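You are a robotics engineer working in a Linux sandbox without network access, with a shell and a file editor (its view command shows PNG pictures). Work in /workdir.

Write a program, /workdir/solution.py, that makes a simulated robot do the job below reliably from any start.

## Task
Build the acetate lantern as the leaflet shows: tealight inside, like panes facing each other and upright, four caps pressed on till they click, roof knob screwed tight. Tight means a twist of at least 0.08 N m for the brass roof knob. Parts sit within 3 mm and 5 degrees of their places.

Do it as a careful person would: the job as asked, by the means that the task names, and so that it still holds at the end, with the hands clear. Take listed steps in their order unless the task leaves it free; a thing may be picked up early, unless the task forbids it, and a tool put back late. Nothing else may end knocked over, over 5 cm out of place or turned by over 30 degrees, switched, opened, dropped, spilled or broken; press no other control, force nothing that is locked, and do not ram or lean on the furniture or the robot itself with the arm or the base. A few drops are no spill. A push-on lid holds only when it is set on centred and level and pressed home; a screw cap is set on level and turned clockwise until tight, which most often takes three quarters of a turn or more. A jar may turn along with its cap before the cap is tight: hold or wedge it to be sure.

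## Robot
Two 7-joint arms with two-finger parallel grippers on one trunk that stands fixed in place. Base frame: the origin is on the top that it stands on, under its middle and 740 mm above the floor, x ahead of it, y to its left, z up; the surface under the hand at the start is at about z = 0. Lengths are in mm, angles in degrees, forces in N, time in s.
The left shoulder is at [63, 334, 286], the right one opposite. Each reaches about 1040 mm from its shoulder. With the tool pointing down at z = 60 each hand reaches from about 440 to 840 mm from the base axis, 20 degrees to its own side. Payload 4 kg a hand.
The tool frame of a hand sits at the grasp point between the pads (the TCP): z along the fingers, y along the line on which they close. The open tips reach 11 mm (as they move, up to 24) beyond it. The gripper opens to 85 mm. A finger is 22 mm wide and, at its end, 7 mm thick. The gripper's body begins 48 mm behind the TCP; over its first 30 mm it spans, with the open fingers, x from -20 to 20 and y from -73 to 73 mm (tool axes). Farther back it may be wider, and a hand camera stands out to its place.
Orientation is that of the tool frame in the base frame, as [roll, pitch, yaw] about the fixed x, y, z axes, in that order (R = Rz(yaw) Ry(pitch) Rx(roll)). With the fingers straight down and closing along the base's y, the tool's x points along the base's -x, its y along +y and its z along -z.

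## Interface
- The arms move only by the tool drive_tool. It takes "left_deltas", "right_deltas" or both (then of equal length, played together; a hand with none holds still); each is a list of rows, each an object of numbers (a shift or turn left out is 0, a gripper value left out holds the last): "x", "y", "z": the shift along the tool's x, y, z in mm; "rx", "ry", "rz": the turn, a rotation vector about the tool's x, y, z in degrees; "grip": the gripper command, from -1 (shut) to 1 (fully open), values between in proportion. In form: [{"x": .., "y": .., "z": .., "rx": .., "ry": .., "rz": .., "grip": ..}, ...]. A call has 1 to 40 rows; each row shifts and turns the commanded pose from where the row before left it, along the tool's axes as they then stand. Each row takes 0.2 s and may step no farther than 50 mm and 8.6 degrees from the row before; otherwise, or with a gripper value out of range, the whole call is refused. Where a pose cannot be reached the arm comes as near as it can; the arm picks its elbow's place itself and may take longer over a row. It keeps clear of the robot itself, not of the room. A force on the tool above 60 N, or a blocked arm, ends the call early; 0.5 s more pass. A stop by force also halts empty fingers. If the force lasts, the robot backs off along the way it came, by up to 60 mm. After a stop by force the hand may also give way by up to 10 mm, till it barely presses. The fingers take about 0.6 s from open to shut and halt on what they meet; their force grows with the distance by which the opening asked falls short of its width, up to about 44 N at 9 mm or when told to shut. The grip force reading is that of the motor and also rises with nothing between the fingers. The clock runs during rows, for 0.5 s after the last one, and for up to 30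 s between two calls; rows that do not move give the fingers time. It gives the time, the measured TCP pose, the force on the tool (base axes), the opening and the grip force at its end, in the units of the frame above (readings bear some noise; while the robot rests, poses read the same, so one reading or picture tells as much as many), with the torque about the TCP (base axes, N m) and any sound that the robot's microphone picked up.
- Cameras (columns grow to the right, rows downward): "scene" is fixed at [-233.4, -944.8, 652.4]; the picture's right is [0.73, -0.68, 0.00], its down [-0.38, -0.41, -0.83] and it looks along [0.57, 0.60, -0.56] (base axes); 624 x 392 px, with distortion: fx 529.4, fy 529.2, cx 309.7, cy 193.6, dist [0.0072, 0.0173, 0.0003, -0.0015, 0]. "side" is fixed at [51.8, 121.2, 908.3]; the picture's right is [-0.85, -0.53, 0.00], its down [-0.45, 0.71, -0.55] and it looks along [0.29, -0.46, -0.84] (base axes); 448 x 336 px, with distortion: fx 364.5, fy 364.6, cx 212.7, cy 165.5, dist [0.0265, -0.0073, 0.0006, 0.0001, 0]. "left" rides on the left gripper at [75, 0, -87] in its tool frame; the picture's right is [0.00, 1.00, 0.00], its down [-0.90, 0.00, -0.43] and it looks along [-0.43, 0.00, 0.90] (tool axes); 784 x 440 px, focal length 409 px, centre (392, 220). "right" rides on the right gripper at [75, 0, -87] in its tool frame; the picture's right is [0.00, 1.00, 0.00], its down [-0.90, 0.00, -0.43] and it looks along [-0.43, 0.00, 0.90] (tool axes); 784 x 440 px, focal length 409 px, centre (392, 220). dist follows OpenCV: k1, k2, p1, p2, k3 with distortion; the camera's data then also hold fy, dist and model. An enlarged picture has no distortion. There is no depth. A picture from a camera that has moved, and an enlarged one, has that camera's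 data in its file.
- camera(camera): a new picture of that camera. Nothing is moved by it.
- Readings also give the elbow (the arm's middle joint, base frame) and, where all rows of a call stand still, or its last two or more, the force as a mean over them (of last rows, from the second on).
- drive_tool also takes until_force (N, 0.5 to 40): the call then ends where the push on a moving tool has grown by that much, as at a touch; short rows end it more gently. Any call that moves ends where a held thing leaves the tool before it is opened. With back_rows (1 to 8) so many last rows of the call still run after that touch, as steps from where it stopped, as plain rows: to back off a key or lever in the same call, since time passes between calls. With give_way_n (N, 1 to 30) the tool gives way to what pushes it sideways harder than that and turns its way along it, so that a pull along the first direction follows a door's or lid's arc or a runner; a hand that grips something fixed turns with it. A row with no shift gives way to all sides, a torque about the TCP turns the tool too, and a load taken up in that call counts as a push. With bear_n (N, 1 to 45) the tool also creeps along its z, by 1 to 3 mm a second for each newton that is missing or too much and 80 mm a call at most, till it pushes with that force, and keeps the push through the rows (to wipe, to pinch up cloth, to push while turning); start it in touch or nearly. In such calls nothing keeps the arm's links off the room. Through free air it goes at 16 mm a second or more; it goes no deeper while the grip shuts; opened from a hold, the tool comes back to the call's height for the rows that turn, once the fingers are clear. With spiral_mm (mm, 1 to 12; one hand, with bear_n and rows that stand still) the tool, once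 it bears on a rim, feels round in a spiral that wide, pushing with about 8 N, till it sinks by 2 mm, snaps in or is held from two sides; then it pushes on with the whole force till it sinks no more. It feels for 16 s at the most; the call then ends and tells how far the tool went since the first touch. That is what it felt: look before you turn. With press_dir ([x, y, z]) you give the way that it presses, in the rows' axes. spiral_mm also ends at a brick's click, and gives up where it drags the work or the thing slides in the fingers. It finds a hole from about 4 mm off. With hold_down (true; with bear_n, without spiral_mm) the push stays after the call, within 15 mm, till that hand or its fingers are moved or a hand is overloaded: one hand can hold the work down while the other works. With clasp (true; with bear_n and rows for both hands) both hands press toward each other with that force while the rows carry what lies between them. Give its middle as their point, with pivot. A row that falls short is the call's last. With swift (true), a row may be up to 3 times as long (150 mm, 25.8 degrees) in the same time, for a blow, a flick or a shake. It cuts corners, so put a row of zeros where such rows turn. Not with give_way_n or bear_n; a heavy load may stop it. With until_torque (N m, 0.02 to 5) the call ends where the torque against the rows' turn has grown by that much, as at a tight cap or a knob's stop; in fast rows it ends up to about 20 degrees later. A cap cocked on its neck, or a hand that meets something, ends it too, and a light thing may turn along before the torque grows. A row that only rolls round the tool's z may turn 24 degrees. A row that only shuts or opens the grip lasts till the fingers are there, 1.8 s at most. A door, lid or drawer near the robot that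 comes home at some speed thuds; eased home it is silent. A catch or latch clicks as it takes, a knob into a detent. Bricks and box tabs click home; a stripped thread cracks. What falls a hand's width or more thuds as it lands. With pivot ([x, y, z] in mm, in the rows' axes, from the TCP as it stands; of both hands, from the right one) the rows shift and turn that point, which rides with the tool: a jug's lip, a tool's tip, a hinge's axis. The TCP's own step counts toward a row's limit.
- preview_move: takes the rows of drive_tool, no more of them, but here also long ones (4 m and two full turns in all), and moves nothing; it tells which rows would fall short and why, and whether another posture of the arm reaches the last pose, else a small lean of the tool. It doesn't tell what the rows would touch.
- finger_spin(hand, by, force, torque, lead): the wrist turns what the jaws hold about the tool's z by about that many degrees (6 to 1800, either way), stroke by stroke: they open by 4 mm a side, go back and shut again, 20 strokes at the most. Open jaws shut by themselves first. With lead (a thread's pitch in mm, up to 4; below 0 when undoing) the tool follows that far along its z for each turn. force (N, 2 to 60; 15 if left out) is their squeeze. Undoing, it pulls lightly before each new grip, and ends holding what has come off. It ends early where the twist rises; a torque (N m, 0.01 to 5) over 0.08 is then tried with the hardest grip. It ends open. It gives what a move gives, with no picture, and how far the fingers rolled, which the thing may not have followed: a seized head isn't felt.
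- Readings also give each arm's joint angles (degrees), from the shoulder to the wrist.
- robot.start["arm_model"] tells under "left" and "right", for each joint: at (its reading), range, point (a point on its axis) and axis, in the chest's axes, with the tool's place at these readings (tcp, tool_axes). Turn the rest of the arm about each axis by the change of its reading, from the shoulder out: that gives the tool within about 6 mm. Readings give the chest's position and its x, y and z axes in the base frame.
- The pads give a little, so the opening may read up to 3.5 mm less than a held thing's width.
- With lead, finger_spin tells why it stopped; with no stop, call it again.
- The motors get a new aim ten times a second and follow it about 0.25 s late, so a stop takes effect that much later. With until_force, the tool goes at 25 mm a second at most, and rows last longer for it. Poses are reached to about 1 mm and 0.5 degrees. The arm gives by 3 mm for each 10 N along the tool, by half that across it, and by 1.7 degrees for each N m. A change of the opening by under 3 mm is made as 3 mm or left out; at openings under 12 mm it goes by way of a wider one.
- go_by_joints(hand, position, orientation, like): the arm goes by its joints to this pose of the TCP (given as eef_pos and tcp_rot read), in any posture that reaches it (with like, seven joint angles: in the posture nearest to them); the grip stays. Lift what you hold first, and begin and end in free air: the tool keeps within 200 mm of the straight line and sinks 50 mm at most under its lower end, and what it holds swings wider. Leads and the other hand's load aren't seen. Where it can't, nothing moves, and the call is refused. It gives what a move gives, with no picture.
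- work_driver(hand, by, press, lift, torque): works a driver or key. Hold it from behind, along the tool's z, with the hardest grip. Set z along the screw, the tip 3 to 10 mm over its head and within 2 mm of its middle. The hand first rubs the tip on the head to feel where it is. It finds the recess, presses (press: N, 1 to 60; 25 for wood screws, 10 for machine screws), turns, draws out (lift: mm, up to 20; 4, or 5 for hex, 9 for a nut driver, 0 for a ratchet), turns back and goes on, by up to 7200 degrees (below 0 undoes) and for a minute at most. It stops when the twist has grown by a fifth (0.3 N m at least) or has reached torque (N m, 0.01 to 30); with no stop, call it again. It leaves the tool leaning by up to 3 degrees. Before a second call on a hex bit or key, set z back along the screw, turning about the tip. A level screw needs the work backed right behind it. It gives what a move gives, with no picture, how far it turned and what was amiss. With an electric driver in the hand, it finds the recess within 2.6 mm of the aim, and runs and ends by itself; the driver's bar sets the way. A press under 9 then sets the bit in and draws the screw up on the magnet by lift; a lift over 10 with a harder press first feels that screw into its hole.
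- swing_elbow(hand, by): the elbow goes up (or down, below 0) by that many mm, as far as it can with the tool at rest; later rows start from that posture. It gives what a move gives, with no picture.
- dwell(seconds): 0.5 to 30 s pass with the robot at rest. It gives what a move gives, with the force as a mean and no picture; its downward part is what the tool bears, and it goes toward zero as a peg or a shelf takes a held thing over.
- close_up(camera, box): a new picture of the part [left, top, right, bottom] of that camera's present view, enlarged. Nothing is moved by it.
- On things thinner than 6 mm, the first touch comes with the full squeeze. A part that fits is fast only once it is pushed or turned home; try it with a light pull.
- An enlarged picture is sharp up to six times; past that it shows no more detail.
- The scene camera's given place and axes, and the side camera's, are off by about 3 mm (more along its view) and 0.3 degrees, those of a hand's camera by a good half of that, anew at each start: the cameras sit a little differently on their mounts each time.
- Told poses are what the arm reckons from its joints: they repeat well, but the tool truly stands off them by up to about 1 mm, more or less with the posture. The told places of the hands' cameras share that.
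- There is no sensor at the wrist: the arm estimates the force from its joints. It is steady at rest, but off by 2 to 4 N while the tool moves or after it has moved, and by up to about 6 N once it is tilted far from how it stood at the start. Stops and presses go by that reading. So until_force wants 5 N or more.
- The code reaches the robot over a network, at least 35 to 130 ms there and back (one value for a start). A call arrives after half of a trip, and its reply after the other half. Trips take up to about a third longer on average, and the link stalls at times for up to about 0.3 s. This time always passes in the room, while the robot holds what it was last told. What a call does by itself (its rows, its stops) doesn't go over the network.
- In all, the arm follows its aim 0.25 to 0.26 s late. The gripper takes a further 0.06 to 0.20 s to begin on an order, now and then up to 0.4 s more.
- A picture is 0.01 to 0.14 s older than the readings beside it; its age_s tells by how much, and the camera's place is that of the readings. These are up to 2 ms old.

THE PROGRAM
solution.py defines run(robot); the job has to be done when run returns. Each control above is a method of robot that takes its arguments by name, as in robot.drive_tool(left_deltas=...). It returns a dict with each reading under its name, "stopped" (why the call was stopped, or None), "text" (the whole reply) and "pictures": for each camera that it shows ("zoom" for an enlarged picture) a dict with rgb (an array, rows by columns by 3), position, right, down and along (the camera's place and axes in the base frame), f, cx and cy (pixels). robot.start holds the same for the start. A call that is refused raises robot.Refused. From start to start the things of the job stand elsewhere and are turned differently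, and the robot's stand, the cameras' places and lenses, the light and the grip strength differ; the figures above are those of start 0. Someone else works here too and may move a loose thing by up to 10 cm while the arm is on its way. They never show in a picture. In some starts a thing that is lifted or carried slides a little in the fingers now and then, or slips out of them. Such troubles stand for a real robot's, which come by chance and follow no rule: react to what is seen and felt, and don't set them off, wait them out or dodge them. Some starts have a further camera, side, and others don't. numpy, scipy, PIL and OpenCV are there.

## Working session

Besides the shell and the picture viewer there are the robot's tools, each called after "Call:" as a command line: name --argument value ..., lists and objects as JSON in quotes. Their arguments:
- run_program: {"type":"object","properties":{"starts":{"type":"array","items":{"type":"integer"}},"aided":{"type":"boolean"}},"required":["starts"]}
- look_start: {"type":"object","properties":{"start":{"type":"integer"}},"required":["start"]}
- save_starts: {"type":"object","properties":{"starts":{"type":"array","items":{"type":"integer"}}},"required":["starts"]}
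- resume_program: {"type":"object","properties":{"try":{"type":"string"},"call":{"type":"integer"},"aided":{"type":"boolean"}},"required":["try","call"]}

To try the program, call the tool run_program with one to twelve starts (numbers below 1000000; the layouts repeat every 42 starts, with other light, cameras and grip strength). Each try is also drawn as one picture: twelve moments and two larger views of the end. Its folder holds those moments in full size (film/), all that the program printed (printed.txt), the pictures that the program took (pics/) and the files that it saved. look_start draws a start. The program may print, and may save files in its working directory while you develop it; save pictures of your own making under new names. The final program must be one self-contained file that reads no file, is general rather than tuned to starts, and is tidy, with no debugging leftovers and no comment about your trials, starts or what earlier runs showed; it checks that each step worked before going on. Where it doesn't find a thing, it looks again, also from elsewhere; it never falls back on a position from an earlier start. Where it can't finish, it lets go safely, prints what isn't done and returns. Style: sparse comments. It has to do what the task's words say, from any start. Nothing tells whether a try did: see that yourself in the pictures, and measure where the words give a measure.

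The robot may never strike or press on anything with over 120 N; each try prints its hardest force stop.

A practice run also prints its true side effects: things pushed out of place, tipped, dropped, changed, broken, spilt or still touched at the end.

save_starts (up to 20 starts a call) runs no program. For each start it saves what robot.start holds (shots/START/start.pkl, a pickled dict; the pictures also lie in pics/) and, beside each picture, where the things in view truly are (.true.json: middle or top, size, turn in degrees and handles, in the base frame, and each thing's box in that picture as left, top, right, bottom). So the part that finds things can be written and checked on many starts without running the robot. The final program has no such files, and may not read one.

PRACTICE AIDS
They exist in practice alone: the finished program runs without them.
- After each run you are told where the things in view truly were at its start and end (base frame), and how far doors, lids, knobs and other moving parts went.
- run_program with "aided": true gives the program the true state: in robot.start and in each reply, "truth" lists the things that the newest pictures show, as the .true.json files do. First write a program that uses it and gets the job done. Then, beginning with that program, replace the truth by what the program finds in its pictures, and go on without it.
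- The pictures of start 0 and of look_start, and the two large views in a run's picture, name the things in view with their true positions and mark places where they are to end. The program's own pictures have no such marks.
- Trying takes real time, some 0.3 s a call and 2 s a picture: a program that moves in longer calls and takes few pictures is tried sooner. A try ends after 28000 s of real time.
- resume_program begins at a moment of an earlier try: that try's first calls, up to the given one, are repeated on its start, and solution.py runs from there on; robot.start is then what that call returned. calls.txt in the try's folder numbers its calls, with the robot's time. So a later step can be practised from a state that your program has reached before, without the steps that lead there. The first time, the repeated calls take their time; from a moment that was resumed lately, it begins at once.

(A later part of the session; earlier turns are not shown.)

```bash
cd /workdir && cat dev/f_plan.py dev/g_job.py dev/z_debug.py dev/y_stub.py
```

```text
# ---------------------------------------------------------------- planning

LEANS = (0, 8, -8, 15, -15, 22, -22, 30, -30)
ARM_BASE = Shape("arm base", [turned((58, 0), (58, 340), sides=12)])
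POLE = Shape("pole", [Solid([circle(32, z, 15 - 0.225 * z, sides=8) for z in (0, 700)]),
                      box((-110, 98), (-42, 42), (50, 120)), turned((50, 0), (50, 60), sides=8)])
BACKDROP = Shape("leaflets and wall", [Solid([rectangle((x, 900), (-900, 900), z) for x, z in ((562, 60), (672, 280))]),
                                       box((735, 900), (-900, 900), (0, 900))])


def grasp_pose(hold, lean, side):
    """The tool's pose in a part's frame, with the finger tips' lowest corner at the hold's height."""
    edge = 11.0 if lean >= 0 else -11.0
    corner = (edge * max(0.35, 1 - abs(lean) / 35), side * hold.offset, hold.tips)
    return tool_pose(corner, 0, lean) @ rigid((-edge, 0, -finger_tip(hold.width)))


def likenesses(shape, pose):
    """The poses in which a part looks the same."""
    return [pose @ upright(0, 0, 0, yaw) for yaw in range(0, 360, shape.symmetry or 20)]


def gap(a, b, enough=12.0):
    """Distance between two things, counted up to enough."""
    least = enough
    for solid, other in ((a, b), (b, a)):
        points = carry(inverse(solid.pose) @ other.pose, other.shape.skin)
        corners = solid.shape.corners
        points = points[((points > corners.min(0) - enough) & (points < corners.max(0) + enough)).all(1)]
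        if len(points):
            least = min([least] + [body.distance(points).min() for body in solid.shape.solids])
    return least


def clearance(tool, opening, obstacles):
    """How near the hand comes to anything, the table apart."""
    body = Thing(hand(opening), tool)
    near = [thing for thing in obstacles if apart(thing.pose, tool) < thing.shape.radius + 260]
    return min([12.0] + [gap(body, thing) for thing in near])


Stance = collections.namedtuple("Stance", "cost pose")
Plan = collections.namedtuple("Plan", "cost arm grasp source target")


def stance(arm, poses, grasp, opening, obstacles, top):
    """Of a part's alike poses, the one at which the hand comes down most easily; None if there is none."""
    ranked = []
    for pose in poses:
        tool = pose @ grasp
        slack = min(arm.slack(tool), arm.slack(at_height(tool, max(top + grasp[2, 3], tool[2, 3]))))
        if slack > 0:
            ranked.append(Stance(60 / (slack + 3) + abs(arm.posture(tool)[6]) / 150, pose))
    best = None
    for cost, pose in sorted(ranked, key=lambda entry: entry.cost):
        if best and cost > best.cost:
            break
        free = 12.0
        for height in (0, 20, 45, 80, 120):
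            free = min(free, clearance(raised(pose @ grasp, height), opening, obstacles))
            if free < 1.2:
                break
        else:
            cost += 8 / free - 8 / 12
            if best is None or cost < best.cost:
                best = Stance(cost, pose)
    return best


def plan_carry(arms, part, goal, obstacles, top, leans=LEANS):
    """The easiest way to take a part and set it down at goal with one grip; None if there is none."""
    hold, best = part.shape.hold, None
    for lean, arm, side in itertools.product(leans, arms, (1, -1) if hold.offset else (0,)):
        cost = abs(lean) / 8 + (0.5 if arm.parked else 0)
        if best and cost > best.cost:
            continue
        grasp = grasp_pose(hold, lean, side)
        source = stance(arm, likenesses(part.shape, levelled(part.pose)), grasp, hold.opening, obstacles, top)
        target = source and stance(arm, likenesses(part.shape, goal), grasp, hold.opening, obstacles, top)
        if target and (best is None or cost + source.cost + target.cost < best.cost):
            best = Plan(cost + source.cost + target.cost, arm, grasp, source.pose, target.pose)
    return best


# ---------------------------------------------------------------- the job

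Seat = collections.namedtuple("Seat", "name shape pose depth guides")
POST_SPREAD = 0.3       # posts go this far outward in their sockets, which leaves the panes more room
RETRIES = [(0, 0), (0, 0), (0.8, 0), (-0.8, 0), (0, 0.7), (0, -0.7), (1.5, 0), (-1.5, 0)]
POSTS = [f"post {n + 1}" for n in range(4)]
STEPS = [
    [Seat("tealight", TEALIGHT, upright(0, 0, DECK), 8, ["base"])],
    [Seat(POSTS[n], POST, upright(*CORNERS[n, :2], DECK - SOCKET), SOCKET, ["base"]) for n in range(4)],
    *[[Seat(f"pane {n + 1}", PANES[colour], upright(0, 0, DECK, 90 * n) @ upright(0, PITCH), EAVES - DECK,
            [POSTS[n], POSTS[(n + 1) % 4]]) for n in sides] for colour, sides in (("green", (0, 2)), ("red", (1, 3)))],
    [Seat("top frame", FRAME, upright(0, 0, EAVES), 19, POSTS)],
    [Seat(f"cap {n + 1}", CAP, upright(*CORNERS[n, :2], EAVES + 10), 9, [POSTS[n]]) for n in range(4)],
    [Seat("roof", ROOF, upright(0, 0, EAVES + 3), 7, ["top frame"])],
    [Seat("knob", KNOB, upright(0, 0, EAVES + 53), 11, ["roof"])],
]


def crown(thing, depth=21):
    """The corners of a thing's upper part."""
    corners = thing.shape.corners
    return carry(thing.pose, corners[corners[:, 2] > thing.shape.height - depth])


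def around(points, margin):
    return np.vstack([points + margin * np.array(way) for way in ((1, 0, 0), (-1, 0, 0), (0, 1, 0), (0, -1, 0))])


class Job:
    def __init__(self, robot):
        self.robot = robot
        self.arms = [Arm(robot, name) for name in ("left", "right")]
        self.fixed = [Thing(ARM_BASE, upright(*arm.shoulder[:2])) for arm in self.arms]
        self.fixed += [Thing(POLE, np.eye(4)), Thing(BACKDROP, np.eye(4))]
        self.loose, self.built = [], {}

    def things(self, *but):
        return [thing for thing in self.loose + list(self.built.values()) if thing not in but]

    def top(self, *but):
        return 14 + max([60.0] + [carry(t.pose, t.shape.corners)[:, 2].max() for t in self.things(*but)])

    def travel(self, arm, pose, opening=None, load=None):
        """Goes up, over everything that stands about, and down to pose."""
        for other in self.arms:
            if other is not arm and not other.parked:
                self.park(other)
        self.swing(arm, pose, opening, load)

    def swing(self, arm, pose, opening=None, load=None):
        def aloft(tool):
            points = carry(tool, hand(2).corners)
            if load:
                points = np.vstack([points, carry(tool @ arm.held, load.shape.corners)])
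            return raised(tool, max(0.0, self.top(load) - points[:, 2].min()))

        start, end = aloft(arm.aim), aloft(pose)
        poses = (between(arm.aim, start) + [start]) * bool(start[2, 3] > arm.aim[2, 3] + 1)
        poses += arm.arc(start, end)
        poses += ([end] + between(end, pose)) * bool(end[2, 3] > pose[2, 3] + 1)
        arm.follow(poses, opening)

    def park(self, arm):
        self.swing(arm, arm.around(60 * arm.outward, 325, 410, -22), 85)
        arm.parked = True

    def survey(self):
        left, right = self.arms
        views = []
        for arm in self.arms:
            arm.move(at_height(arm.aim, 380))
        for arm, heading in ((right, -60), (left, -60), (left, 0), (left, 60), (right, 0), (right, 60)):
            pose = arm.around(heading, 325, 410, -22)
            if heading == -60:
                arm.jump(pose)
            else:
                arm.follow(arm.arc(arm.aim, pose))
            views.append(arm.look())
        left.parked = True
        self.loose = stub_find(self, views)
        self.built["base"] = next(thing for thing in self.loose if thing.shape is BASE)
        self.loose.remove(self.built["base"])

    def goal(self, seat):
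        """Where a part is to end, going by the parts that guide it."""
        nominal = levelled(self.built["base"].pose) @ seat.pose
        if seat.guides == ["base"]:
            return nominal
        places = np.array([carry(self.built[name].pose, (0, 0, self.built[name].shape.height - 15))
                           for name in seat.guides])
        if len(places) == 1:
            yaw = wrap(yaw_of(self.built[seat.guides[0]].pose) - yaw_of(nominal), 90)
        else:
            spokes = carry(inverse(nominal), places) - carry(inverse(nominal), places.mean(0))
            yaw = np.mean(wrap(np.degrees(np.arctan2(spokes[:, 1], spokes[:, 0])), 45))
        return upright(*places.mean(0)[:2], nominal[2, 3], yaw_of(nominal) + yaw)

    def take(self, plan, part):
        arm, hold = plan.arm, part.shape.hold
        part.pose = plan.source
        tool = part.pose @ plan.grasp
        self.travel(arm, at_height(tool, max(self.top() + 30, tool[2, 3] + 60)), hold.opening)
        view = arm.look(around(carry(part.pose, part.shape.corners), 10))
        tilt = 3 if part.shape in PANES.values() else 0.05
        turn = 3 if part.shape.symmetry else 0
        before = part.pose.copy() #dbg
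        share = fit([part], [view], (4, 4, 0.5, tilt, 0.05, turn), {0: 6, 1: 6, 3: 3} if tilt > 1 else {0: 6, 1: 6},
                    self.things(), pivot=(0, 0, 7))
        debug("take", view, [part], self.things(), share, ps(inverse(before) @ part.pose)) #dbg
        if share < 0.5:
            raise Trouble(f"the {part.shape.name} is not where it was")
        stand = upright(*carry(part.pose, (0, 0, 7))[:2], plan.source[2, 3], yaw_of(part.pose))
        tool = stand @ plan.grasp
        arm.move(at_height(tool, arm.aim[2, 3]))
        arm.move(raised(tool, part.shape.height - hold.tips + 12))
        if arm.feel(tool, 9):
            raise Trouble(f"the fingers met something on their way down to the {part.shape.name}")
        arm.held = inverse(arm.pose) @ stand
        width = arm.grip(0)
        log("grip", width, "err", ps(inverse(tool) @ arm.pose), arm.force) #dbg
        if not max(hold.width - 3.5, 0.7) < width < hold.width + 2:
            raise Trouble(f"the fingers missed the {part.shape.name}")
        arm.held[1, 3] = plan.grasp[1, 3]
        arm.move(raised(arm.aim, 22), step=8)

    def vantage(self, arm, hover, part, guides):
        """A pose near hover from which the camera sees the guides past the fingers and their load."""
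        sights = [crown(guide) for guide in guides]
        best = None
        for ahead, aside, up in itertools.product((0, 35, 70), (0, 40, -40, 85, -85, 130, -130), (0, 45)):
            tool = shifted(hover, carry(upright(0, 0, 0, yaw_of(hover)), (ahead, aside, up)))
            if arm.slack(tool) < 0 or clearance(tool, round(arm.width), self.fixed) < 5:
                continue
            view = View(BLANK, tool, arm.mount, arm.width)
            blockers = [view.fingers, Thing(part.shape, tool @ arm.held)]
            seen = [min(0.75, view.clear(points, blockers, 3).mean()) for points in sights]
            merit = min(seen) + np.mean(seen) - norm(np.array([ahead, aside, up])) / 250
            if best is None or merit > best[0]:
                best = merit, tool
        return best[1] if best else hover

    def find_lantern(self, view, others=()):
        group = list(self.built.values())
        before = group[0].pose.copy() #dbg
        share = fit(group, [view], (4, 4, 0.3, 0, 0, 2), {0: 5, 1: 5}, [*self.things(), *others])
        debug("lantern", view, group, [*self.things(), *others], share, ps(inverse(before) @ group[0].pose)) #dbg
        if share < 0.5:
            raise Trouble("the lantern is not where it was")

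    def find_load(self, arm, part, view, doubt_z):
        part.pose = view.tool @ arm.held
        hold = part.shape.hold
        before = part.pose.copy() #dbg
        share = fit([part], [view], (1, 0.3, doubt_z, 0.1, 0.3, 0.2 if part.shape.symmetry else 0), {0: 2, 1: 1},
                    self.things(part), pivot=(0, hold.offset, hold.tips + 10))
        debug("load", view, [part], self.things(part), share, ps(inverse(before) @ part.pose)) #dbg
        arm.held = inverse(view.tool) @ part.pose

    def sight(self, arm, part, seat, doubt_z):
        """Measures the load and its guides in one close picture."""
        guides = [self.built[name] for name in seat.guides]
        rim = carry(self.goal(seat), (0, 0, seat.depth))[None]
        view = arm.look(np.vstack([carry(arm.pose @ arm.held, part.shape.corners), around(rim, 32)]))
        self.find_load(arm, part, view, doubt_z)
        before = guides[0].pose.copy() #dbg
        share = fit(guides, [view], (0.8, 0.8, 0, 0, 0, 0.1), others=self.things())
        debug("near", view, guides, self.things(), share, ps(inverse(before) @ guides[0].pose)) #dbg

    def put(self, plan, part, seat):
        arm = plan.arm
        guides = [self.built[name] for name in seat.guides]
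        likeness = inverse(self.goal(seat)) @ plan.target
        hover = at_height(plan.target, self.top(part)) @ inverse(arm.held)
        spot = self.vantage(arm, hover, part, guides)
        log("vantage", spot[:3, 3] - hover[:3, 3]) #dbg
        self.travel(arm, spot, load=part)
        view = arm.look(around(np.vstack([crown(guide) for guide in guides]), 25))
        part.pose = arm.pose @ arm.held
        self.find_lantern(view, [part])
        for guide in guides:
            if guide.shape is not BASE:
                before = guide.pose.copy() #dbg
                share = fit([guide], [view], (0.6, 0.6, 0, 0.2, 0.2, 1), others=self.things(), pivot=(0, 0, guide.shape.height - 15))
                debug("guide", view, [guide], self.things(), share, ps(inverse(before) @ guide.pose)) #dbg

        def tool(height, aside=(0, 0)):
            return self.goal(seat) @ likeness @ upright(*aside, height) @ inverse(arm.held)

        def off():
            return ps(inverse(self.goal(seat) @ likeness) @ arm.pose @ arm.held)

        arm.follow(between(arm.aim, at_height(tool(0), arm.aim[2, 3])) + between(at_height(tool(0), arm.aim[2, 3]), tool(seat.depth + 16)))
        arm.move(tool(seat.depth + 8), step=4)
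        self.sight(arm, part, seat, 0.7)
        log("sight", off()) #dbg
        for attempt, aside in enumerate(RETRIES):
            arm.move(tool(seat.depth + 3, aside), step=3)
            log("poise", off(), arm.force) #dbg
            touched = arm.feel(tool(max(seat.depth - 5, 0), aside), 6, 1.3)
            log("enter", attempt, touched, off(), arm.force) #dbg
            height = off()[2]
            if height < seat.depth - 3 or part.shape is KNOB:
                break
            if attempt == 0:
                arm.held = arm.held @ upright(0, 0, np.clip(seat.depth - height, -3, 3))
                arm.move(raised(arm.aim, 5))
                self.sight(arm, part, seat, 0.1)
        else:
            raise Trouble(f"the {part.shape.name} does not go in")
        if part.shape is KNOB:
            self.screw(arm, self.goal(seat) @ likeness)
        else:
            if seat.depth > 12:
                touched = arm.feel(tool(4), 9)
                log("slide", touched, off(), arm.force) #dbg
            outward = carry(inverse(self.goal(seat) @ likeness), self.built["base"].place)[:2] * -POST_SPREAD / PITCH
            touched = arm.feel(tool(-4, outward * (part.shape is POST)), 6, 1.3)
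            log("seat", touched, off(), arm.force) #dbg
            if part.shape is CAP:
                arm.feel(raised(arm.aim, -18), 26, 2)
                log("press", off(), arm.force, arm.reply["text"][-300:].replace("\n", "|")) #dbg
            arm.ease()
        part.pose = arm.pose @ arm.held
        arm.grip(part.shape.hold.opening)
        arm.move(raised(arm.aim, max(70, self.top() + 30 - arm.aim[2, 3])))
        view = arm.look(around(np.vstack([carry(part.pose, part.shape.corners), *map(crown, guides)]), 8))
        self.find_lantern(view, [part])
        part.pose = self.goal(seat) @ likeness
        share = fit([part], [view], (1.5, 1.5, 0.1, 0.05, 0.05, 2 if part.shape.symmetry else 0), {0: 2, 1: 2}, self.things())
        debug("check", view, [part], self.things(), share, ps(inverse(self.goal(seat) @ likeness) @ part.pose)) #dbg
        if share < 0.5:
            raise Trouble(f"the {part.shape.name} did not stay in its place")
        self.loose.remove(part)
        self.built[seat.name] = part

    def screw(self, arm, goal):
        arm.feel(goal @ inverse(arm.held), 6, 1.2)
        log("knob on", ps(inverse(goal) @ arm.pose @ arm.held), arm.force) #dbg
        for _ in range(2):
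            arm.read(self.robot.finger_spin(hand=arm.name, by=1800, force=20, torque=0.15, lead=1.5))
            arm.aim = arm.pose
            log("spin", ps(inverse(goal) @ arm.pose @ arm.held), arm.reply["stopped"], arm.reply["text"][-400:].replace("\n", "|")) #dbg

    def build(self):
        self.survey()
        for step in STEPS:
            while seats := [seat for seat in step if seat.name not in self.built]:
                parts = [thing for thing in self.loose if thing.shape is seats[0].shape]
                plans = [(plan_carry(self.arms, part, self.goal(seat), self.fixed + self.things(part), self.top(),
                                     (0,) if part.shape is KNOB else LEANS), part, seat)
                         for part, seat in zip(parts, seats)]
                plan, part, seat = min([entry for entry in plans if entry[0]], key=lambda entry: entry[0].cost)
                log("==", seat.name, plan.arm.name, round(lean_of(plan.grasp)), round(plan.cost, 1), "t", plan.arm.reply["t"]) #dbg
                self.take(plan, part)
                self.put(plan, part, seat)
        for arm in self.arms:
            self.park(arm)


def run(robot):
    Job(robot).build()


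import pickle, time #dbg
np.set_printoptions(precision=2, suppress=True, linewidth=170) #dbg
def ps(T): return np.r_[T[:3,3],Rotation.from_matrix(T[:3,:3]).as_euler('xyz',degrees=True)] #dbg
_n=[0]; _f=open('log.txt','w') #dbg
def log(*a): #dbg
    s=' '.join(('%.2f'%x if isinstance(x,float) else '['+' '.join('%.2f'%v for v in x.ravel())+']' if isinstance(x,np.ndarray) else str(x)) for x in a) #dbg
    _f.write(s+'\n'); _f.flush() #dbg
def debug(tag,view,things,others,*info): #dbg
    _n[0]+=1; log(' ',_n[0],tag,things[0].shape.name if things else '',*info) #dbg
    pickle.dump(dict(tag=tag,png=cv2.imencode('.png',view.rgb)[1],f=view.f,c=view.centre+.5,tool=view.tool,mount=inverse(view.tool)@view.camera,opening=view.opening,things=[(t.shape.name,t.pose) for t in things],others=[(t.shape.name,t.pose) for t in others if t not in things]),open('d%03d.pkl'%_n[0],'wb')) #dbg
KIND={'lantern base':BASE,'lantern post':POST,'battery tealight':TEALIGHT,'green lantern pane':PANES['green'],'red lantern pane':PANES['red'],'lantern top frame':FRAME,'copper lantern roof':ROOF,'gold post cap':CAP,'brass roof knob':KNOB}
_T={}
_look=Arm.look
def _l(self,points=None):
    v=_look(self,points)
    if points is None:
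        for t in self.robot.dwell(seconds=0.5).get('truth',[]): _T[(t['name'],tuple(t['centre']))]=t
    return v
Arm.look=_l
def stub_find(job,views):
    pickle.dump([('s',dict(rgb=v.rgb,f=v.f,cx=v.centre[0]+.5,cy=v.centre[1]+.5),v.tool,inverse(v.tool)@v.camera,v.opening) for v in views],open('survey.pkl','wb'))
    for t in job.robot.start['truth']: _T[(t['name'],tuple(t['centre']))]=t
    T=list(_T.values()); log([(t['name'],t['centre']) for t in T if t['name'] not in KIND or 'knob' in t['name']])
    out=[Thing(KIND[t['name']],upright(*t['centre'][:2],t['foot_top_z'][0],t['yaw'])) for t in T if t['name'] in KIND]
    for rack,names in((POST_RACK,('post',)),(PANE_RACK,('green pane','red pane'))):
        P=np.array([t.place for t in out if t.shape.name in names])
        u=np.linalg.svd(P-P.mean(0))[2][0]; out.append(Thing(rack,upright(*P.mean(0)[:2],0,np.degrees(np.arctan2(u[1],u[0])))))
    return out
```

```bash
cd /workdir && cat runs/021_start1/log.txt | cut -c1-220; echo ------; tail -40 runs/021_start16/log.txt | cut -c1-220
```

```text
[]
== tealight left 8 6.70 t 30.60
  1 take tealight 0.90 [-0.51 -0.37 -1.70 0.00 0.00 0.00]
grip 36.80 err [-0.07 0.19 0.03 -0.10 0.10 0.00] [-0.30 0.50 -1.20]
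vantage [0.00 0.00 0.00]
  2 lantern base 0.99 [-0.35 0.03 -0.07 0.00 0.00 0.38]
  3 load tealight 0.95 [-0.46 -0.03 -2.08 -0.04 -0.49 0.00]
  4 near base 0.93 [0.12 0.26 -0.00 0.00 -0.00 -0.11]
sight [-0.14 0.52 14.18 -0.04 -0.49 0.13]
poise [-0.28 0.52 11.20 -0.04 0.11 0.13] [1.30 1.00 -1.20]
enter 0 False [-0.01 0.17 2.60 -0.04 0.11 0.13] [1.30 -0.20 -0.90]
seat True [0.38 -0.32 -1.00 -0.04 0.01 0.13] [0.60 0.70 -0.50]
  5 lantern base 0.99 [0.19 -0.11 -0.07 0.00 0.00 0.04]
  6 check tealight 0.97 [1.04 -0.17 -0.03 0.00 -0.01 -0.00]
== post 2 right 0 4.40 t 46.10
MISS right [-1.95 -1.05 2.60 -0.20 0.00 -0.20] [48.60 41.80 -43.10 81.20 29.40 68.60 -85.00]
  7 take post 0.94 [-0.17 0.00 -0.43 0.00 0.00 -0.45]
grip 18.00 err [-0.88 0.23 0.14 -0.10 -0.10 -0.05] [-1.00 -0.40 0.90]
vantage [0.00 0.00 0.00]
  8 lantern base 0.96 [0.16 -0.02 -0.04 -0.00 0.00 0.03]
  9 load post 0.57 [-0.49 -0.70 -0.77 -0.38 -0.23 -0.06]
  10 near base 0.95 [0.60 -0.26 0.00 -0.00 0.00 0.04]
sight [0.59 -0.31 19.41 -0.28 -0.23 -0.19]
poise [0.87 -0.34 14.71 -0.18 -0.23 0.20] [-2.10 1.50 0.70]
enter 0 True [1.21 -0.18 13.71 -0.28 -0.13 0.31] [-1.90 0.60 1.20]
  11 load post 0.59 [1.94 -0.09 -0.06 -0.09 -0.19 -0.12]
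  12 near base 0.97 [-0.33 -0.05 0.00 -0.00 0.00 -0.03]
poise [1.48 -0.12 15.75 0.03 -0.52 0.11] [-1.60 3.50 -0.30]
enter 1 True [1.05 -0.45 12.04 0.03 -0.22 0.11] [-0.90 3.00 1.20]
poise [1.14 -0.45 14.74 0.03 -0.22 0.11] [-0.90 2.80 -1.30]
enter 2 True [1.09 -0.11 12.13 -0.07 0.08 0.12] [-0.40 2.90 0.30]
poise [-0.53 -0.52 14.84 -0.17 -0.12 0.12] [-1.30 3.50 -2.00]
enter 3 True [-0.53 -0.46 12.03 -0.17 0.08 0.12] [-0.90 2.40 -0.10]
poise [-0.56 -0.38 15.03 0.03 0.18 0.01] [0.80 2.00 -2.00]
enter 4 True [-0.45 -0.20 12.03 -0.47 0.18 -0.08] [0.60 1.30 -0.60]
poise [-0.71 0.01 15.02 -0.07 0.28 -0.08] [0.10 0.60 -2.70]
enter 5 True [-0.57 -0.40 12.02 0.03 0.28 -0.09] [-0.40 0.40 -0.60]
poise [0.04 -0.13 15.33 0.13 0.18 -0.09] [0.60 -1.10 -2.20]
enter 6 True [0.47 -0.10 12.12 0.03 0.28 -0.09] [0.60 -0.40 0.20]
poise [-0.31 -0.13 14.34 -0.07 -0.22 -0.08] [0.60 2.10 -2.50]
enter 7 True [-0.01 -0.20 12.15 -0.07 -0.52 -0.08] [0.20 1.50 -1.30]
------
  6 check tealight 0.99 [0.39 0.21 -0.01 0.00 -0.01 0.00]
== post 4 left 0 3.90 t 82.80
  7 take post 0.93 [-0.33 -0.23 -0.61 -0.01 0.01 0.28]
grip 18.00 err [-0.20 0.18 0.94 0.40 -0.40 0.28] [0.20 -2.30 0.00]
vantage [0.00 0.00 0.00]
  8 lantern base 0.99 [-0.23 -0.07 -0.25 -0.00 -0.00 -0.05]
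  9 load post 0.90 [-0.52 -0.35 -1.61 0.11 0.14 0.01]
  10 near base 0.96 [-0.42 0.28 0.00 0.00 0.00 -0.02]
sight [-0.58 -0.95 18.30 0.02 0.24 -0.09]
poise [-0.18 0.30 14.50 0.02 0.24 -0.09] [1.50 -3.10 0.40]
enter 0 False [0.90 -0.02 7.39 -0.09 -0.26 -0.09] [1.50 -1.70 -0.50]
seat True [0.69 -0.09 0.19 -0.09 -0.26 -0.09] [0.90 -0.70 0.70]
  11 lantern base 0.99 [0.16 0.04 0.22 0.00 -0.00 0.01]
  12 check post 0.88 [0.55 0.00 -0.02 -0.05 0.01 -0.27]
== post 2 right 0 4.60 t 50.40
  13 take post 0.92 [0.53 -0.29 -0.75 -0.02 0.00 0.12]
grip 18.00 err [-0.28 0.47 -0.16 -0.10 0.00 0.02] [-0.10 0.70 -0.70]
vantage [0.00 0.00 0.00]
  14 lantern base 0.94 [1.71 0.34 -0.13 0.00 -0.00 -0.02]
  15 load post 0.93 [-0.61 0.21 -1.30 0.02 0.10 -0.00]
  16 near base 0.98 [0.24 -0.48 0.00 -0.00 0.00 0.05]
sight [-0.61 -0.41 18.91 -0.08 0.20 0.10]
poise [-0.02 0.11 15.41 -0.08 0.20 0.10] [-0.10 0.50 0.60]
enter 0 True [0.14 0.49 13.71 0.22 0.20 0.10] [0.00 0.70 0.90]
  17 load post 0.58 [0.77 -0.34 0.00 -0.17 -0.14 -0.05]
  18 near base 0.99 [-0.39 0.33 0.00 -0.00 0.00 0.08]
poise [0.37 0.42 15.30 -0.05 0.06 -0.04] [-0.10 0.80 -0.20]
enter 1 True [0.80 0.15 12.00 0.05 0.06 -0.04] [-0.80 0.40 0.00]
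poise [0.29 -0.07 15.00 -0.05 0.06 -0.14] [-0.80 0.50 -1.20]
enter 2 True [0.46 -0.13 11.80 0.05 0.16 -0.04] [-0.70 0.00 -0.50]
poise [-0.07 0.35 14.50 0.05 -0.14 -0.04] [-0.40 1.60 -1.80]
enter 3 True [-0.21 -0.10 11.80 -0.05 0.06 -0.04] [-0.10 0.70 -0.70]
poise [-0.18 0.60 14.90 -0.15 0.06 -0.04] [0.80 0.30 -1.70]
enter 4 True [0.30 0.36 11.90 0.15 -0.04 -0.14] [0.50 0.00 -0.80]
poise [0.15 -0.22 15.10 0.35 -0.04 -0.14] [-0.20 0.10 -1.90]
enter 5 True [-0.03 -0.09 11.90 0.35 -0.04 -0.14] [-0.40 0.20 -0.70]
poise [0.83 0.73 14.80 0.25 0.16 -0.14] [0.20 -0.90 -2.20]
enter 6 True [0.82 0.66 11.80 0.25 0.06 -0.14] [-0.20 -0.60 -1.10]
poise [-0.70 0.82 15.21 0.35 -0.34 -0.14] [-0.10 1.00 -1.60]
enter 7 True [-1.30 0.51 11.80 0.15 -0.04 0.16] [-0.40 1.20 0.00]
```

```bash
cd /workdir && cat runs/021_start15/log.txt | cut -c1-330; cat show.py dev/dbg.py dev/sim.py
```

```text
[]
== tealight left 15 7.50 t 30.30
MISS left [3.16 -1.44 0.19 -0.10 0.10 -0.00] [66.80 24.00 -3.10 103.10 -10.30 63.90 -39.40]
  1 take tealight 0.88 [0.74 -0.44 -1.15 -0.01 0.00 -0.00]
grip 36.70 err [0.65 -0.13 -0.09 0.27 -0.00 -0.10] [-1.10 1.50 -1.00]
vantage [0.00 0.00 0.00]
  2 lantern base 0.99 [0.37 0.20 0.23 0.00 -0.00 -0.12]
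  3 load tealight 0.89 [-1.49 -0.09 -1.23 -0.02 -0.60 0.00]
  4 near base 0.98 [0.19 -0.16 -0.00 0.00 -0.00 0.00]
sight [-1.72 0.23 15.14 0.17 -0.50 -0.03]
poise [0.04 -0.21 10.87 -0.02 -0.00 0.02] [-0.90 2.30 -1.70]
enter 0 False [0.02 -0.04 2.77 0.07 0.00 -0.11] [0.70 2.10 -1.40]
seat True [0.19 0.18 -0.53 0.07 0.00 -0.11] [-0.30 2.10 -0.60]
  5 lantern base 0.99 [-0.21 0.05 -0.04 0.00 -0.00 -0.00]
  6 check tealight 0.97 [0.78 -0.20 -0.02 -0.00 -0.00 -0.00]
== post 2 right 0 4.40 t 48.20
  7 take post 0.91 [1.26 0.29 -0.23 0.01 -0.01 0.02]
grip 18.00 err [-0.47 0.65 0.34 -0.10 0.10 0.22] [-0.30 1.10 1.10]
vantage [0.00 0.00 0.00]
  8 lantern base 0.97 [-0.39 0.39 -0.70 0.00 0.00 -0.11]
  9 load post 0.95 [-0.15 0.37 -0.61 0.14 -0.20 0.03]
  10 near base 0.98 [-0.10 0.34 0.00 -0.00 0.00 -0.01]
sight [-0.71 0.43 19.50 0.14 0.00 0.30]
poise [-0.41 0.32 14.60 0.14 0.00 -0.20] [0.40 0.80 1.50]
enter 0 False [0.28 -0.00 7.50 0.14 0.00 -0.20] [0.60 0.00 2.00]
seat True [0.29 0.40 1.00 0.14 0.00 -0.20] [0.90 0.00 2.00]
  11 lantern base 0.97 [0.02 -0.20 0.25 -0.00 0.00 -0.02]
  12 check post 0.81 [-0.11 0.24 0.00 -0.05 -0.01 -0.68]
== post 1 right 0 3.60 t 117.70
  13 take post 0.87 [0.05 -1.16 -0.24 -0.03 -0.00 -0.20]
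grip 18.00 err [0.04 0.35 0.24 0.00 -0.10 0.00] [0.30 0.20 1.70]
vantage [0.00 0.00 0.00]
  14 lantern base 0.92 [0.10 0.51 0.16 0.00 -0.00 0.13]
  15 load post 0.95 [-0.10 0.23 -1.06 0.14 -0.11 0.06]
  16 near base 0.89 [0.04 -0.61 0.00 0.00 0.00 -0.02]
sight [0.83 0.64 19.04 0.14 -0.11 0.32]
poise [0.20 -0.45 14.65 0.04 -0.01 -0.28] [-1.10 0.60 1.20]
enter 0 False [0.13 0.25 7.75 0.04 -0.01 -0.18] [0.40 -0.30 1.80]
seat True [-0.19 -0.15 0.15 0.04 0.09 0.22] [-0.10 -0.90 2.90]
  17 lantern base 0.85 [0.09 0.24 -0.20 0.00 0.00 0.02]
  18 check post 0.94 [-0.22 -0.09 0.00 -0.03 -0.00 -0.25]
== post 3 right 0 4.00 t 145.70
  19 take post 0.89 [0.42 0.29 -0.28 0.01 -0.00 0.04]
grip 18.00 err [-0.24 0.16 0.34 -0.20 -0.20 0.04] [-0.40 -0.20 2.00]
vantage [0.00 0.00 0.00]
  20 lantern base 0.90 [0.13 0.18 -0.22 0.00 0.00 0.10]
  21 load post 0.91 [-0.35 0.40 -0.51 0.07 -0.31 -0.02]
  22 near base 0.84 [-0.01 0.29 0.00 0.00 0.00 -0.09]
sight [-0.38 0.51 19.72 0.07 -0.21 0.14]
poise [0.63 0.67 15.32 0.07 -0.21 0.14] [0.30 -0.50 0.70]
enter 0 False [0.72 0.27 6.52 0.07 -0.21 0.24] [-0.60 -0.30 1.40]
seat True [0.82 0.27 0.52 0.07 -0.21 0.24] [-0.90 0.10 2.00]
  23 lantern base 0.95 [-0.29 0.06 0.28 0.00 0.00 0.02]
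  24 check post 0.88 [0.21 0.27 -0.01 -0.08 0.00 -0.60]
== post 4 right 0 4.40 t 174.80
  25 take post 0.88 [-0.36 -0.66 -0.38 -0.07 -0.00 -0.47]
grip 18.00 err [0.25 -0.12 -0.46 0.10 0.20 -0.07] [-0.20 -0.70 2.80]
vantage [0.00 0.00 0.00]
  26 lantern base 0.93 [-0.51 -0.30 0.85 -0.00 0.00 -0.03]
  27 load post 0.91 [-0.06 -0.32 -0.68 -0.10 -0.13 -0.04]
  28 near base 1.00 [0.43 -0.21 0.00 0.00 0.00 -0.06]
sight [0.81 -1.54 19.23 -0.20 -0.03 0.19]
poise [0.95 0.36 14.63 0.10 -0.03 -0.01] [-0.70 -0.40 2.20]
enter 0 False [-0.15 0.39 7.23 0.10 -0.03 -0.01] [0.10 0.50 2.30]
seat True [-0.05 0.39 -0.47 0.10 -0.03 -0.01] [-0.30 0.00 2.20]
  29 lantern base 0.93 [-0.10 0.21 0.32 0.00 0.00 -0.16]
  30 check post 0.89 [0.37 0.24 -0.03 -0.06 0.00 0.19]
== pane 1 right 0 4.50 t 201.10
  31 take green pane 0.88 [-0.90 -2.82 -0.37 -2.26 -0.01 -0.15]
grip 1.90 err [-0.48 -0.38 -0.42 -0.10 -0.10 0.15] [-0.80 -0.30 1.00]
vantage [-39.98 -1.23 0.00]
  32 lantern base 0.90 [0.38 -0.16 -0.34 0.00 0.00 0.14]
  33 guide post 0.89 [0.83 -0.50 0.00 -0.08 -0.29 1.15]
  34 guide post 0.82 [-0.03 0.28 0.00 -0.07 0.01 0.04]
  35 load green pane 0.93 [-0.28 -0.00 0.07 0.26 0.08 0.09]
  36 near post 0.78 [-0.10 -0.09 -0.00 -0.00 0.00 -0.02]
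sight [-0.18 1.36 110.20 0.66 -0.02 -0.08]
poise [-0.07 0.63 105.59 0.16 -0.02 -0.08] [-1.00 -0.40 1.30]
enter 0 False [0.10 -1.40 96.99 -0.34 -0.02 0.42] [-0.40 -0.20 1.60]
slide False [0.51 -0.72 4.19 -0.24 -0.02 0.42] [-0.30 -0.70 2.20]
seat True [0.73 -0.84 0.49 -0.24 0.08 0.42] [-1.00 -0.60 2.20]
  37 lantern base 0.90 [-0.31 0.22 -0.19 0.00 0.00 0.04]
  38 check green pane 1.00 [0.00 -0.41 0.00 0.01 -0.00 0.48]
== pane 3 left 0 4.60 t 84.50
MISS left [0.07 -1.31 2.70 -0.10 -0.10 -0.30] [66.60 41.30 7.20 68.20 -5.10 70.90 18.20]
  39 take green pane 0.88 [1.29 1.97 -0.21 2.26 -0.00 0.05]
grip 1.90 err [0.07 -0.37 0.28 0.20 0.40 0.25] [-0.10 0.70 -1.70]
vantage [39.99 1.07 0.00]
  40 lantern base 0.91 [0.56 -0.68 0.22 -0.00 -0.00 -0.01]
  41 guide post 0.89 [-0.18 0.52 0.00 0.25 -0.03 1.24]
  42 guide post 0.85 [-0.03 0.29 0.00 0.08 0.07 0.04]
  43 load green pane 0.99 [0.18 -0.15 0.43 0.22 -0.08 -0.15]
  44 near post 0.91 [-0.19 0.16 0.00 -0.00 0.00 -0.04]
sight [0.60 0.28 110.32 0.12 0.02 -0.15]
poise [-0.28 0.60 104.22 0.12 0.12 0.35] [-0.20 2.50 0.30]
enter 0 False [0.12 0.49 96.42 0.12 0.12 0.35] [0.70 2.50 0.00]
slide False [0.39 0.90 4.12 0.12 -0.18 0.05] [-0.60 0.50 -1.10]
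seat True [0.09 1.11 0.52 0.12 -0.18 0.05] [0.30 2.50 -0.10]
  45 lantern base 0.92 [-0.21 0.39 -0.34 -0.00 -0.00 -0.05]
  46 check green pane 1.00 [0.00 0.77 0.00 0.01 -0.00 -0.08]
== pane 2 left 0 4.40 t 270.10
  47 take red pane 0.85 [0.34 1.88 -0.20 2.19 0.00 0.04]
grip 1.90 err [-0.09 -0.07 -0.12 0.10 0.00 -0.06] [1.00 2.90 -0.30]
vantage [-1.36 39.98 0.00]
  48 lantern base 0.93 [0.48 0.05 0.05 -0.00 -0.00 0.09]
  49 guide post 0.88 [-0.18 0.14 0.00 -0.02 0.06 0.58]
  50 guide post 0.97 [-0.27 -0.20 0.00 -0.00 0.34 0.02]
  51 load red pane 0.98 [0.94 -0.08 0.39 0.07 -0.07 0.13]
  52 near post 0.95 [0.00 0.45 0.00 -0.00 -0.00 0.04]
sight [1.02 0.39 110.57 -0.03 0.03 0.23]
poise [0.42 0.31 104.57 -0.03 0.03 0.23] [1.60 1.60 0.60]
enter 0 False [0.87 0.09 97.37 0.07 -0.17 -0.07] [-0.70 1.40 -0.80]
slide False [0.89 0.59 3.87 0.07 -0.17 -0.07] [-0.30 1.80 -0.10]
seat True [1.18 0.38 0.77 0.07 -0.17 -0.07] [-0.40 1.00 0.50]
  53 lantern base 0.88 [0.15 0.01 0.34 -0.00 0.00 -0.12]
  54 check red pane 1.00 [0.00 0.62 0.00 -0.01 -0.00 -0.03]
== pane 4 right 0 5.10 t 236.60
  55 take red pane 0.87 [-1.04 -2.58 -0.16 -2.36 -0.00 -0.10]
grip 1.90 err [0.03 0.56 -0.02 -0.10 0.00 -0.00] [0.50 0.40 2.10]
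vantage [-1.13 39.98 0.00]
  56 lantern base 0.88 [-0.56 0.69 -0.13 -0.00 0.00 -0.15]
  57 guide post 0.86 [-0.03 -0.21 -0.00 -0.04 0.02 -0.23]
  58 guide post 0.81 [-0.05 0.05 0.00 -0.02 0.04 -0.27]
  59 load red pane 0.99 [-0.29 0.02 0.28 -0.05 0.19 -0.04]
  60 near post 0.89 [0.10 0.36 0.00 -0.00 0.00 -0.01]
sight [0.01 -0.29 110.75 -0.05 0.39 -0.35]
poise [0.43 0.03 105.75 -0.05 -0.21 0.25] [-0.40 0.00 1.00]
enter 0 False [-0.35 0.14 96.55 -0.05 -0.11 -0.35] [-0.80 0.00 1.00]
slide False [0.05 0.23 3.75 -0.05 -0.11 -0.25] [0.50 0.90 1.70]
seat True [0.06 0.43 0.85 -0.05 -0.11 -0.25] [0.30 0.00 1.50]
  61 lantern base 0.84 [-0.17 -0.29 -0.18 -0.00 0.00 0.01]
  62 check red pane 1.00 [0.05 -0.25 0.00 -0.01 -0.00 -0.42]
== top frame right 0 4.10 t 342.50
  63 take top frame 0.97 [1.32 -0.27 0.01 0.02 -0.01 -0.15]
grip 30.70 err [0.25 -0.27 0.55 0.00 0.00 -0.05] [-0.10 0.70 1.60]
vantage [36.15 -38.96 0.00]
  64 lantern base 0.88 [-0.24 0.62 0.25 -0.00 0.00 0.09]
  65 guide post 0.84 [-0.13 -0.13 -0.00 0.03 -0.01 0.81]
  66 guide post 0.81 [0.23 -0.09 0.00 -0.03 -0.11 -0.05]
  67 guide post 0.00 [0.00 -0.00 0.00 -0.00 0.00 0.00]
  68 guide post 0.00 [0.00 0.00 -0.00 -0.00 0.00 0.00]
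  69 load top frame 0.88 [-0.71 -0.15 -0.47 0.07 -0.19 0.07]
  70 near post 0.83 [-0.33 -0.07 -0.00 -0.00 -0.00 -0.16]
sight [-0.17 -0.39 26.10 -0.03 -0.49 0.34]
poise [0.20 0.14 21.52 0.07 0.01 -0.16] [0.20 0.20 1.00]
enter 0 False [-0.40 0.21 13.80 -0.03 0.01 -0.16] [0.10 0.10 0.90]
slide False [-0.20 0.25 4.12 0.07 0.01 -0.16] [1.00 0.80 1.10]
seat True [0.27 0.39 0.30 -0.03 -0.09 -0.26] [-1.70 -0.20 1.60]
  71 lantern base 0.84 [0.38 -1.07 0.00 -0.00 0.00 0.23]
  72 check top frame 0.92 [1.35 0.52 -0.04 0.01 -0.02 -0.46]
== cap 4 left 0 6.10 t 308.80
  73 take cap 0.94 [0.83 0.10 -0.94 -0.00 0.01 -0.00]
grip 16.30 err [-0.16 0.30 0.17 0.30 0.10 -0.00] [1.30 2.00 0.30]
vantage [37.17 14.79 0.00]
  74 lantern base 0.79 [-0.08 -0.03 -0.01 0.00 0.00 0.12]
  75 guide post 0.97 [-0.03 -0.38 0.00 -0.05 -0.09 -0.46]
  76 load cap 0.87 [-0.95 -0.06 -1.28 0.00 0.08 -0.00]
  77 near post 1.00 [-0.09 0.22 -0.00 -0.00 -0.00 -0.02]
sight [-0.72 0.70 15.32 0.00 -0.12 -0.05]
poise [0.16 0.34 12.12 0.00 -0.02 -0.05] [1.10 1.90 0.80]
enter 0 False [0.42 0.45 3.42 0.00 -0.02 -0.05] [0.10 2.60 1.30]
seat True [0.47 0.86 1.02 0.00 -0.02 -0.05] [-0.40 2.80 0.20]
press [1.91 0.48 -2.19 0.00 -0.42 -0.05] [1.90 1.10 -0.10] tool's z of: [230.0, -190.0]|chest position: [0.0, -0.3, 285.8]|chest axes: [[1.0, 0.0, 0.0], [0.0, 1.0, 0.0], [0.0, 0.0, 1.0]]|heard: snap|stopped in row 9 (left hand): the force on the tool changed by as much as was asked; the commanded pose now lies on the row's line,
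  78 lantern base 0.74 [0.41 -1.12 -0.28 0.00 -0.00 0.14]
  79 check cap 0.92 [-0.47 1.00 0.02 -0.00 -0.00 -0.00]
== cap 1 left 0 6.50 t 416.90
  80 take cap 0.99 [0.22 0.10 -0.98 -0.00 0.01 -0.00]
grip 16.80 err [-0.08 0.52 -0.53 -0.10 0.30 -0.10] [0.30 3.00 -0.40]
vantage [0.00 0.00 0.00]
  81 lantern base 0.59 [-0.78 0.12 -0.23 0.00 0.00 0.07]
  82 guide post 0.92 [0.98 -1.20 0.01 -0.14 0.12 -1.89]
  83 load cap 0.93 [-0.10 -0.04 -1.32 -0.01 0.07 -0.00]
  84 near post 0.90 [0.20 0.05 -0.00 0.00 -0.00 -0.00]
sight [0.18 -0.53 16.18 0.20 -0.13 -0.26]
poise [-0.09 -0.83 11.88 -0.11 0.17 0.04] [0.10 1.20 -1.10]
enter 0 False [-0.45 0.47 4.48 -0.01 0.17 0.04] [0.80 1.60 -1.40]
seat True [0.39 0.66 1.18 -0.01 0.17 0.04] [0.60 1.50 0.60]
press [2.35 0.69 -2.52 -0.30 -0.23 0.04] [-1.90 3.10 23.60] finger_force: 0.0|right_joint angles: [-73.2, -14.6, -8.9, 103.5, -4.0, 68.8, 4.9]|right_elbow: [24.1, -229.0, 693.1]|left joints allow a turn about the tool's z of: [230.0, -220.0]|chest position: [-0.1, -0.3, 285.8]|chest axes: [[1.0, 0.0, 0.0003], [0.0, 1.0, 0.0], [-
  85 lantern base 0.67 [0.57 0.64 -0.09 -0.00 -0.00 -0.31]
  86 check cap 0.82 [-1.26 -0.16 0.01 0.00 -0.00 -0.00]
== cap 2 left 15 8.80 t 450.00
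  87 take cap 0.97 [-1.18 -0.84 -1.57 -0.00 0.01 -0.00]
grip 16.80 err [-0.15 0.28 0.13 -0.30 0.30 -0.00] [0.50 1.40 0.50]
vantage [0.00 0.00 0.00]
  88 lantern base 0.63 [0.02 0.19 -0.43 -0.00 -0.00 0.95]
  89 guide post 0.32 [-0.81 -0.72 0.00 -0.25 0.18 0.67]
  90 load cap 0.94 [-1.32 0.03 -2.42 0.00 0.06 -0.00]
  91 near post 0.41 [0.08 -0.51 0.00 0.00 0.00 -0.00]
sight [-0.48 0.33 14.80 0.29 0.26 -0.06]
poise [-0.72 0.15 12.50 0.29 0.26 -0.06] [0.50 3.40 0.40]
enter 0 True [-0.30 0.77 8.29 -0.10 -0.04 -0.06] [-0.30 2.90 0.50]
  92 load cap 0.65 [0.58 -0.02 -0.08 0.00 0.03 -0.00]
  93 near post 0.56 [-0.05 -0.11 0.00 0.00 -0.00 -0.00]
poise [-0.51 -0.10 12.32 -0.09 -0.02 -0.06] [1.00 1.40 -1.20]
enter 1 True [-0.00 0.39 8.92 -0.09 -0.02 -0.06] [0.50 1.50 0.80]
poise [1.80 0.20 11.81 -0.09 -0.12 -0.06] [-1.20 2.90 -2.00]
enter 2 True [0.86 0.41 8.92 -0.09 -0.02 -0.06] [1.30 2.30 0.50]
poise [-0.92 -0.32 12.11 -0.09 -0.12 -0.06] [1.20 2.50 -0.10]
enter 3 False [-1.19 0.12 4.02 -0.09 -0.02 0.44] [1.20 0.80 -0.60]
seat True [-0.55 0.68 2.41 -0.09 -0.12 0.44] [1.60 3.30 0.10]
press [-0.81 0.86 -0.79 -0.09 -0.12 0.54] [1.30 3.20 -0.20] n about the tool's z of: [160.0, -320.0]|chest position: [0.0, -0.3, 285.8]|chest axes: [[1.0, 0.0, 0.0], [0.0, 1.0, 0.0], [0.0, 0.0, 1.0]]|stopped in row 9 (left hand): the force on the tool changed by as much as was asked; the commanded pose now lies on the row's line
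  94 lantern base 0.87 [0.01 0.29 -0.17 -0.00 -0.00 -0.04]
  95 check cap 0.83 [-2.18 0.81 0.03 -0.00 -0.00 -0.00]
== cap 3 left -15 9.10 t 495.60
  96 take cap 0.95 [0.56 -0.27 -1.02 -0.00 0.01 -0.00]
grip 16.80 err [-0.05 -0.47 0.80 0.10 0.30 -0.00] [0.30 1.10 -0.40]
vantage [32.12 -23.84 0.00]
MISS left [-1.29 -2.83 0.43 -0.16 0.30 0.20] [48.60 19.00 11.60 108.90 -23.90 54.70 103.50]
  97 lantern base 0.79 [-0.09 -0.32 -0.24 0.00 0.00 0.28]
  98 guide post 0.45 [-0.35 -0.41 -0.00 0.02 0.00 -0.12]
  99 load cap 0.90 [-0.52 -0.02 -1.04 -0.01 0.14 -0.00]
  100 near post 0.00 [1.56 -1.58 -0.00 0.00 -0.00 -0.05]
sight [1.85 0.01 15.98 0.08 0.14 0.21]
poise [-0.84 -0.25 11.88 0.08 0.14 -0.19] [0.80 2.10 -0.40]
enter 0 False [-0.20 -0.77 3.78 0.08 0.14 -0.29] [0.70 1.60 -0.20]
seat True [-0.09 0.43 2.38 0.08 0.14 -0.29] [0.20 3.50 1.60]
press [0.12 0.44 -0.32 0.47 0.24 -0.38] [0.70 2.30 1.50] tool's z of: [170.0, -330.0]|chest position: [0.0, -0.3, 285.8]|chest axes: [[1.0, 0.0, 0.0], [0.0, 1.0, 0.0], [0.0, 0.0, 1.0]]|heard: snap|stopped in row 9 (left hand): the force on the tool changed by as much as was asked; the commanded pose now lies on the row's line, a
  101 lantern base 0.81 [0.12 -1.01 0.15 -0.00 0.00 -0.69]
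  102 check cap 0.88 [0.50 0.91 0.01 0.00 -0.00 -0.00]
== roof left 0 4.20 t 528.40
  103 take roof 0.96 [0.84 -0.31 -0.48 -0.02 -0.01 -0.04]
grip 19.90 err [0.52 0.28 -0.34 0.00 0.00 0.06] [0.70 2.10 -0.10]
vantage [39.98 1.20 45.00]
  104 lantern base 0.89 [0.30 -0.13 0.60 0.00 0.00 -0.22]
  105 guide top frame 0.98 [-0.10 -0.01 -0.00 0.26 -0.12 0.02]
  106 load roof 0.95 [-1.73 -0.05 -0.60 0.02 -0.19 -0.02]
  107 near top frame 0.99 [-0.01 0.42 -0.00 -0.00 0.00 0.15]
sight [-1.25 -0.06 14.36 0.02 -0.49 -0.19]
poise [0.33 0.08 10.17 0.02 0.01 -0.19] [1.20 1.90 -1.00]
enter 0 False [0.33 0.08 1.47 0.02 0.01 -0.19] [0.10 3.10 0.50]
seat True [0.33 0.08 1.07 0.02 -0.09 -0.19] [-0.40 1.80 -0.30]
  108 lantern base 0.91 [0.27 0.11 0.12 0.00 0.00 -0.01]
  109 check roof 0.90 [0.04 -0.02 0.14 0.01 -0.00 0.15]
import sys
for f in 'a_geom b_shapes c_vision dbg'.split(): exec(open(f'/workdir/dev/{f}.py').read())
SH={s.name:s for s in [v for v in globals().values() if isinstance(v,Shape)]+list(PANES.values())}
def load(run,n):
    d=pickle.load(open(glob.glob(f'/workdir/runs/{run}*/d{int(n):03d}.pkl')[0],'rb'))
    v=View(dict(rgb=cv2.imdecode(d['png'],1),f=d['f'],cx=d['c'][0],cy=d['c'][1]),d['tool'],d['mount'],d['opening'])
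    mk=lambda L:[Thing(SH[n],p) for n,p in L if n in SH]
    return v,mk(d['things']),mk(d['others']),d['tag']
if __name__=='__main__':
    cols,scale=int(sys.argv[1]),float(sys.argv[2]); ims=[]
    for a in sys.argv[3:]:
        if '_' in a: run=a; continue
        v,T,O,tag=load(run,a.strip('r')); im=draw(v,[] if 'r' in a else T,T+O); cv2.putText(im,f'{run} {a} {tag}',(4,16),0,.55,(0,255,255),1); ims.append(im)
    tile(ims,cols,scale=scale)
import pickle, json, glob, sys, os
np.set_printoptions(precision=2,suppress=True,linewidth=170)
def cam_of(p):
    C=np.eye(4); C[:3,:3]=Rotation.from_matrix(np.array([p['right'],p['down'],p['along']]).T).as_matrix(); C[:3,3]=p['position']; return C
def file_view(f,opening=85):
    p=json.load(open(f.replace('.png','.json'))); p['rgb']=cv2.imread(f)[:,:,::-1].copy()
    return View(p,cam_of(p)@inverse(MOUNT),MOUNT,opening)
def draw(view,things,others=(),k=1,fing=True):
    im=cv2.resize(view.rgb[:,:,::-1],None,fx=k,fy=k,interpolation=cv2.INTER_CUBIC)
    for t in things:
        P,_=edge_points(t,view,[view.fingers]*fing+[o for o in others if o is not t],5)
        for u in (view.project(carry(t.pose,P))+0.5)*k-0.5: cv2.circle(im,tuple(int(round(x*16)) for x in u),10,(255,255,0),-1,cv2.LINE_AA,4)
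    return im
def tile(ims,cols,out='/tmp/m.png',scale=1):
    h=max(i.shape[0] for i in ims);w=max(i.shape[1] for i in ims)
    W=np.zeros((h*((len(ims)+cols-1)//cols),w*cols,3),np.uint8)
    for k,i in enumerate(ims): W[h*(k//cols):h*(k//cols)+i.shape[0],w*(k%cols):w*(k%cols)+i.shape[1]]=i
    cv2.imwrite(out,cv2.resize(W,None,fx=scale,fy=scale,interpolation=cv2.INTER_AREA))
def ps(T): return np.r_[T[:3,3],Rotation.from_matrix(T[:3,:3]).as_euler('xyz',degrees=True)]
def load_views(f):
    return [(t,View(p,T,M,o)) for t,p,T,M,o in pickle.load(open(f,'rb'))]
class FakeRobot:
    def __init__(s,n): s.start=pickle.load(open(f'shots/{n}/start.pkl','rb'))
KIND={'lantern base':BASE,'lantern post':POST,'battery tealight':TEALIGHT,'green lantern pane':PANES['green'],'red lantern pane':PANES['red'],'lantern top frame':FRAME,'copper lantern roof':ROOF,'gold post cap':CAP,'brass roof knob':KNOB}
def from_truth(T):
    out=[Thing(KIND[t['name']],upright(*t['centre'][:2],t['foot_top_z'][0],t['yaw'])) for t in T if t['name'] in KIND]
    for rack,names in((POST_RACK,('post',)),(PANE_RACK,('green pane','red pane'))):
        P=np.array([t.place for t in out if t.shape.name in names])
        if len(P)==4:
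            u=np.linalg.svd(P-P.mean(0))[2][0]; out.append(Thing(rack,upright(*P.mean(0)[:2],0,np.degrees(np.arctan2(u[1],u[0])))))
    return out
```

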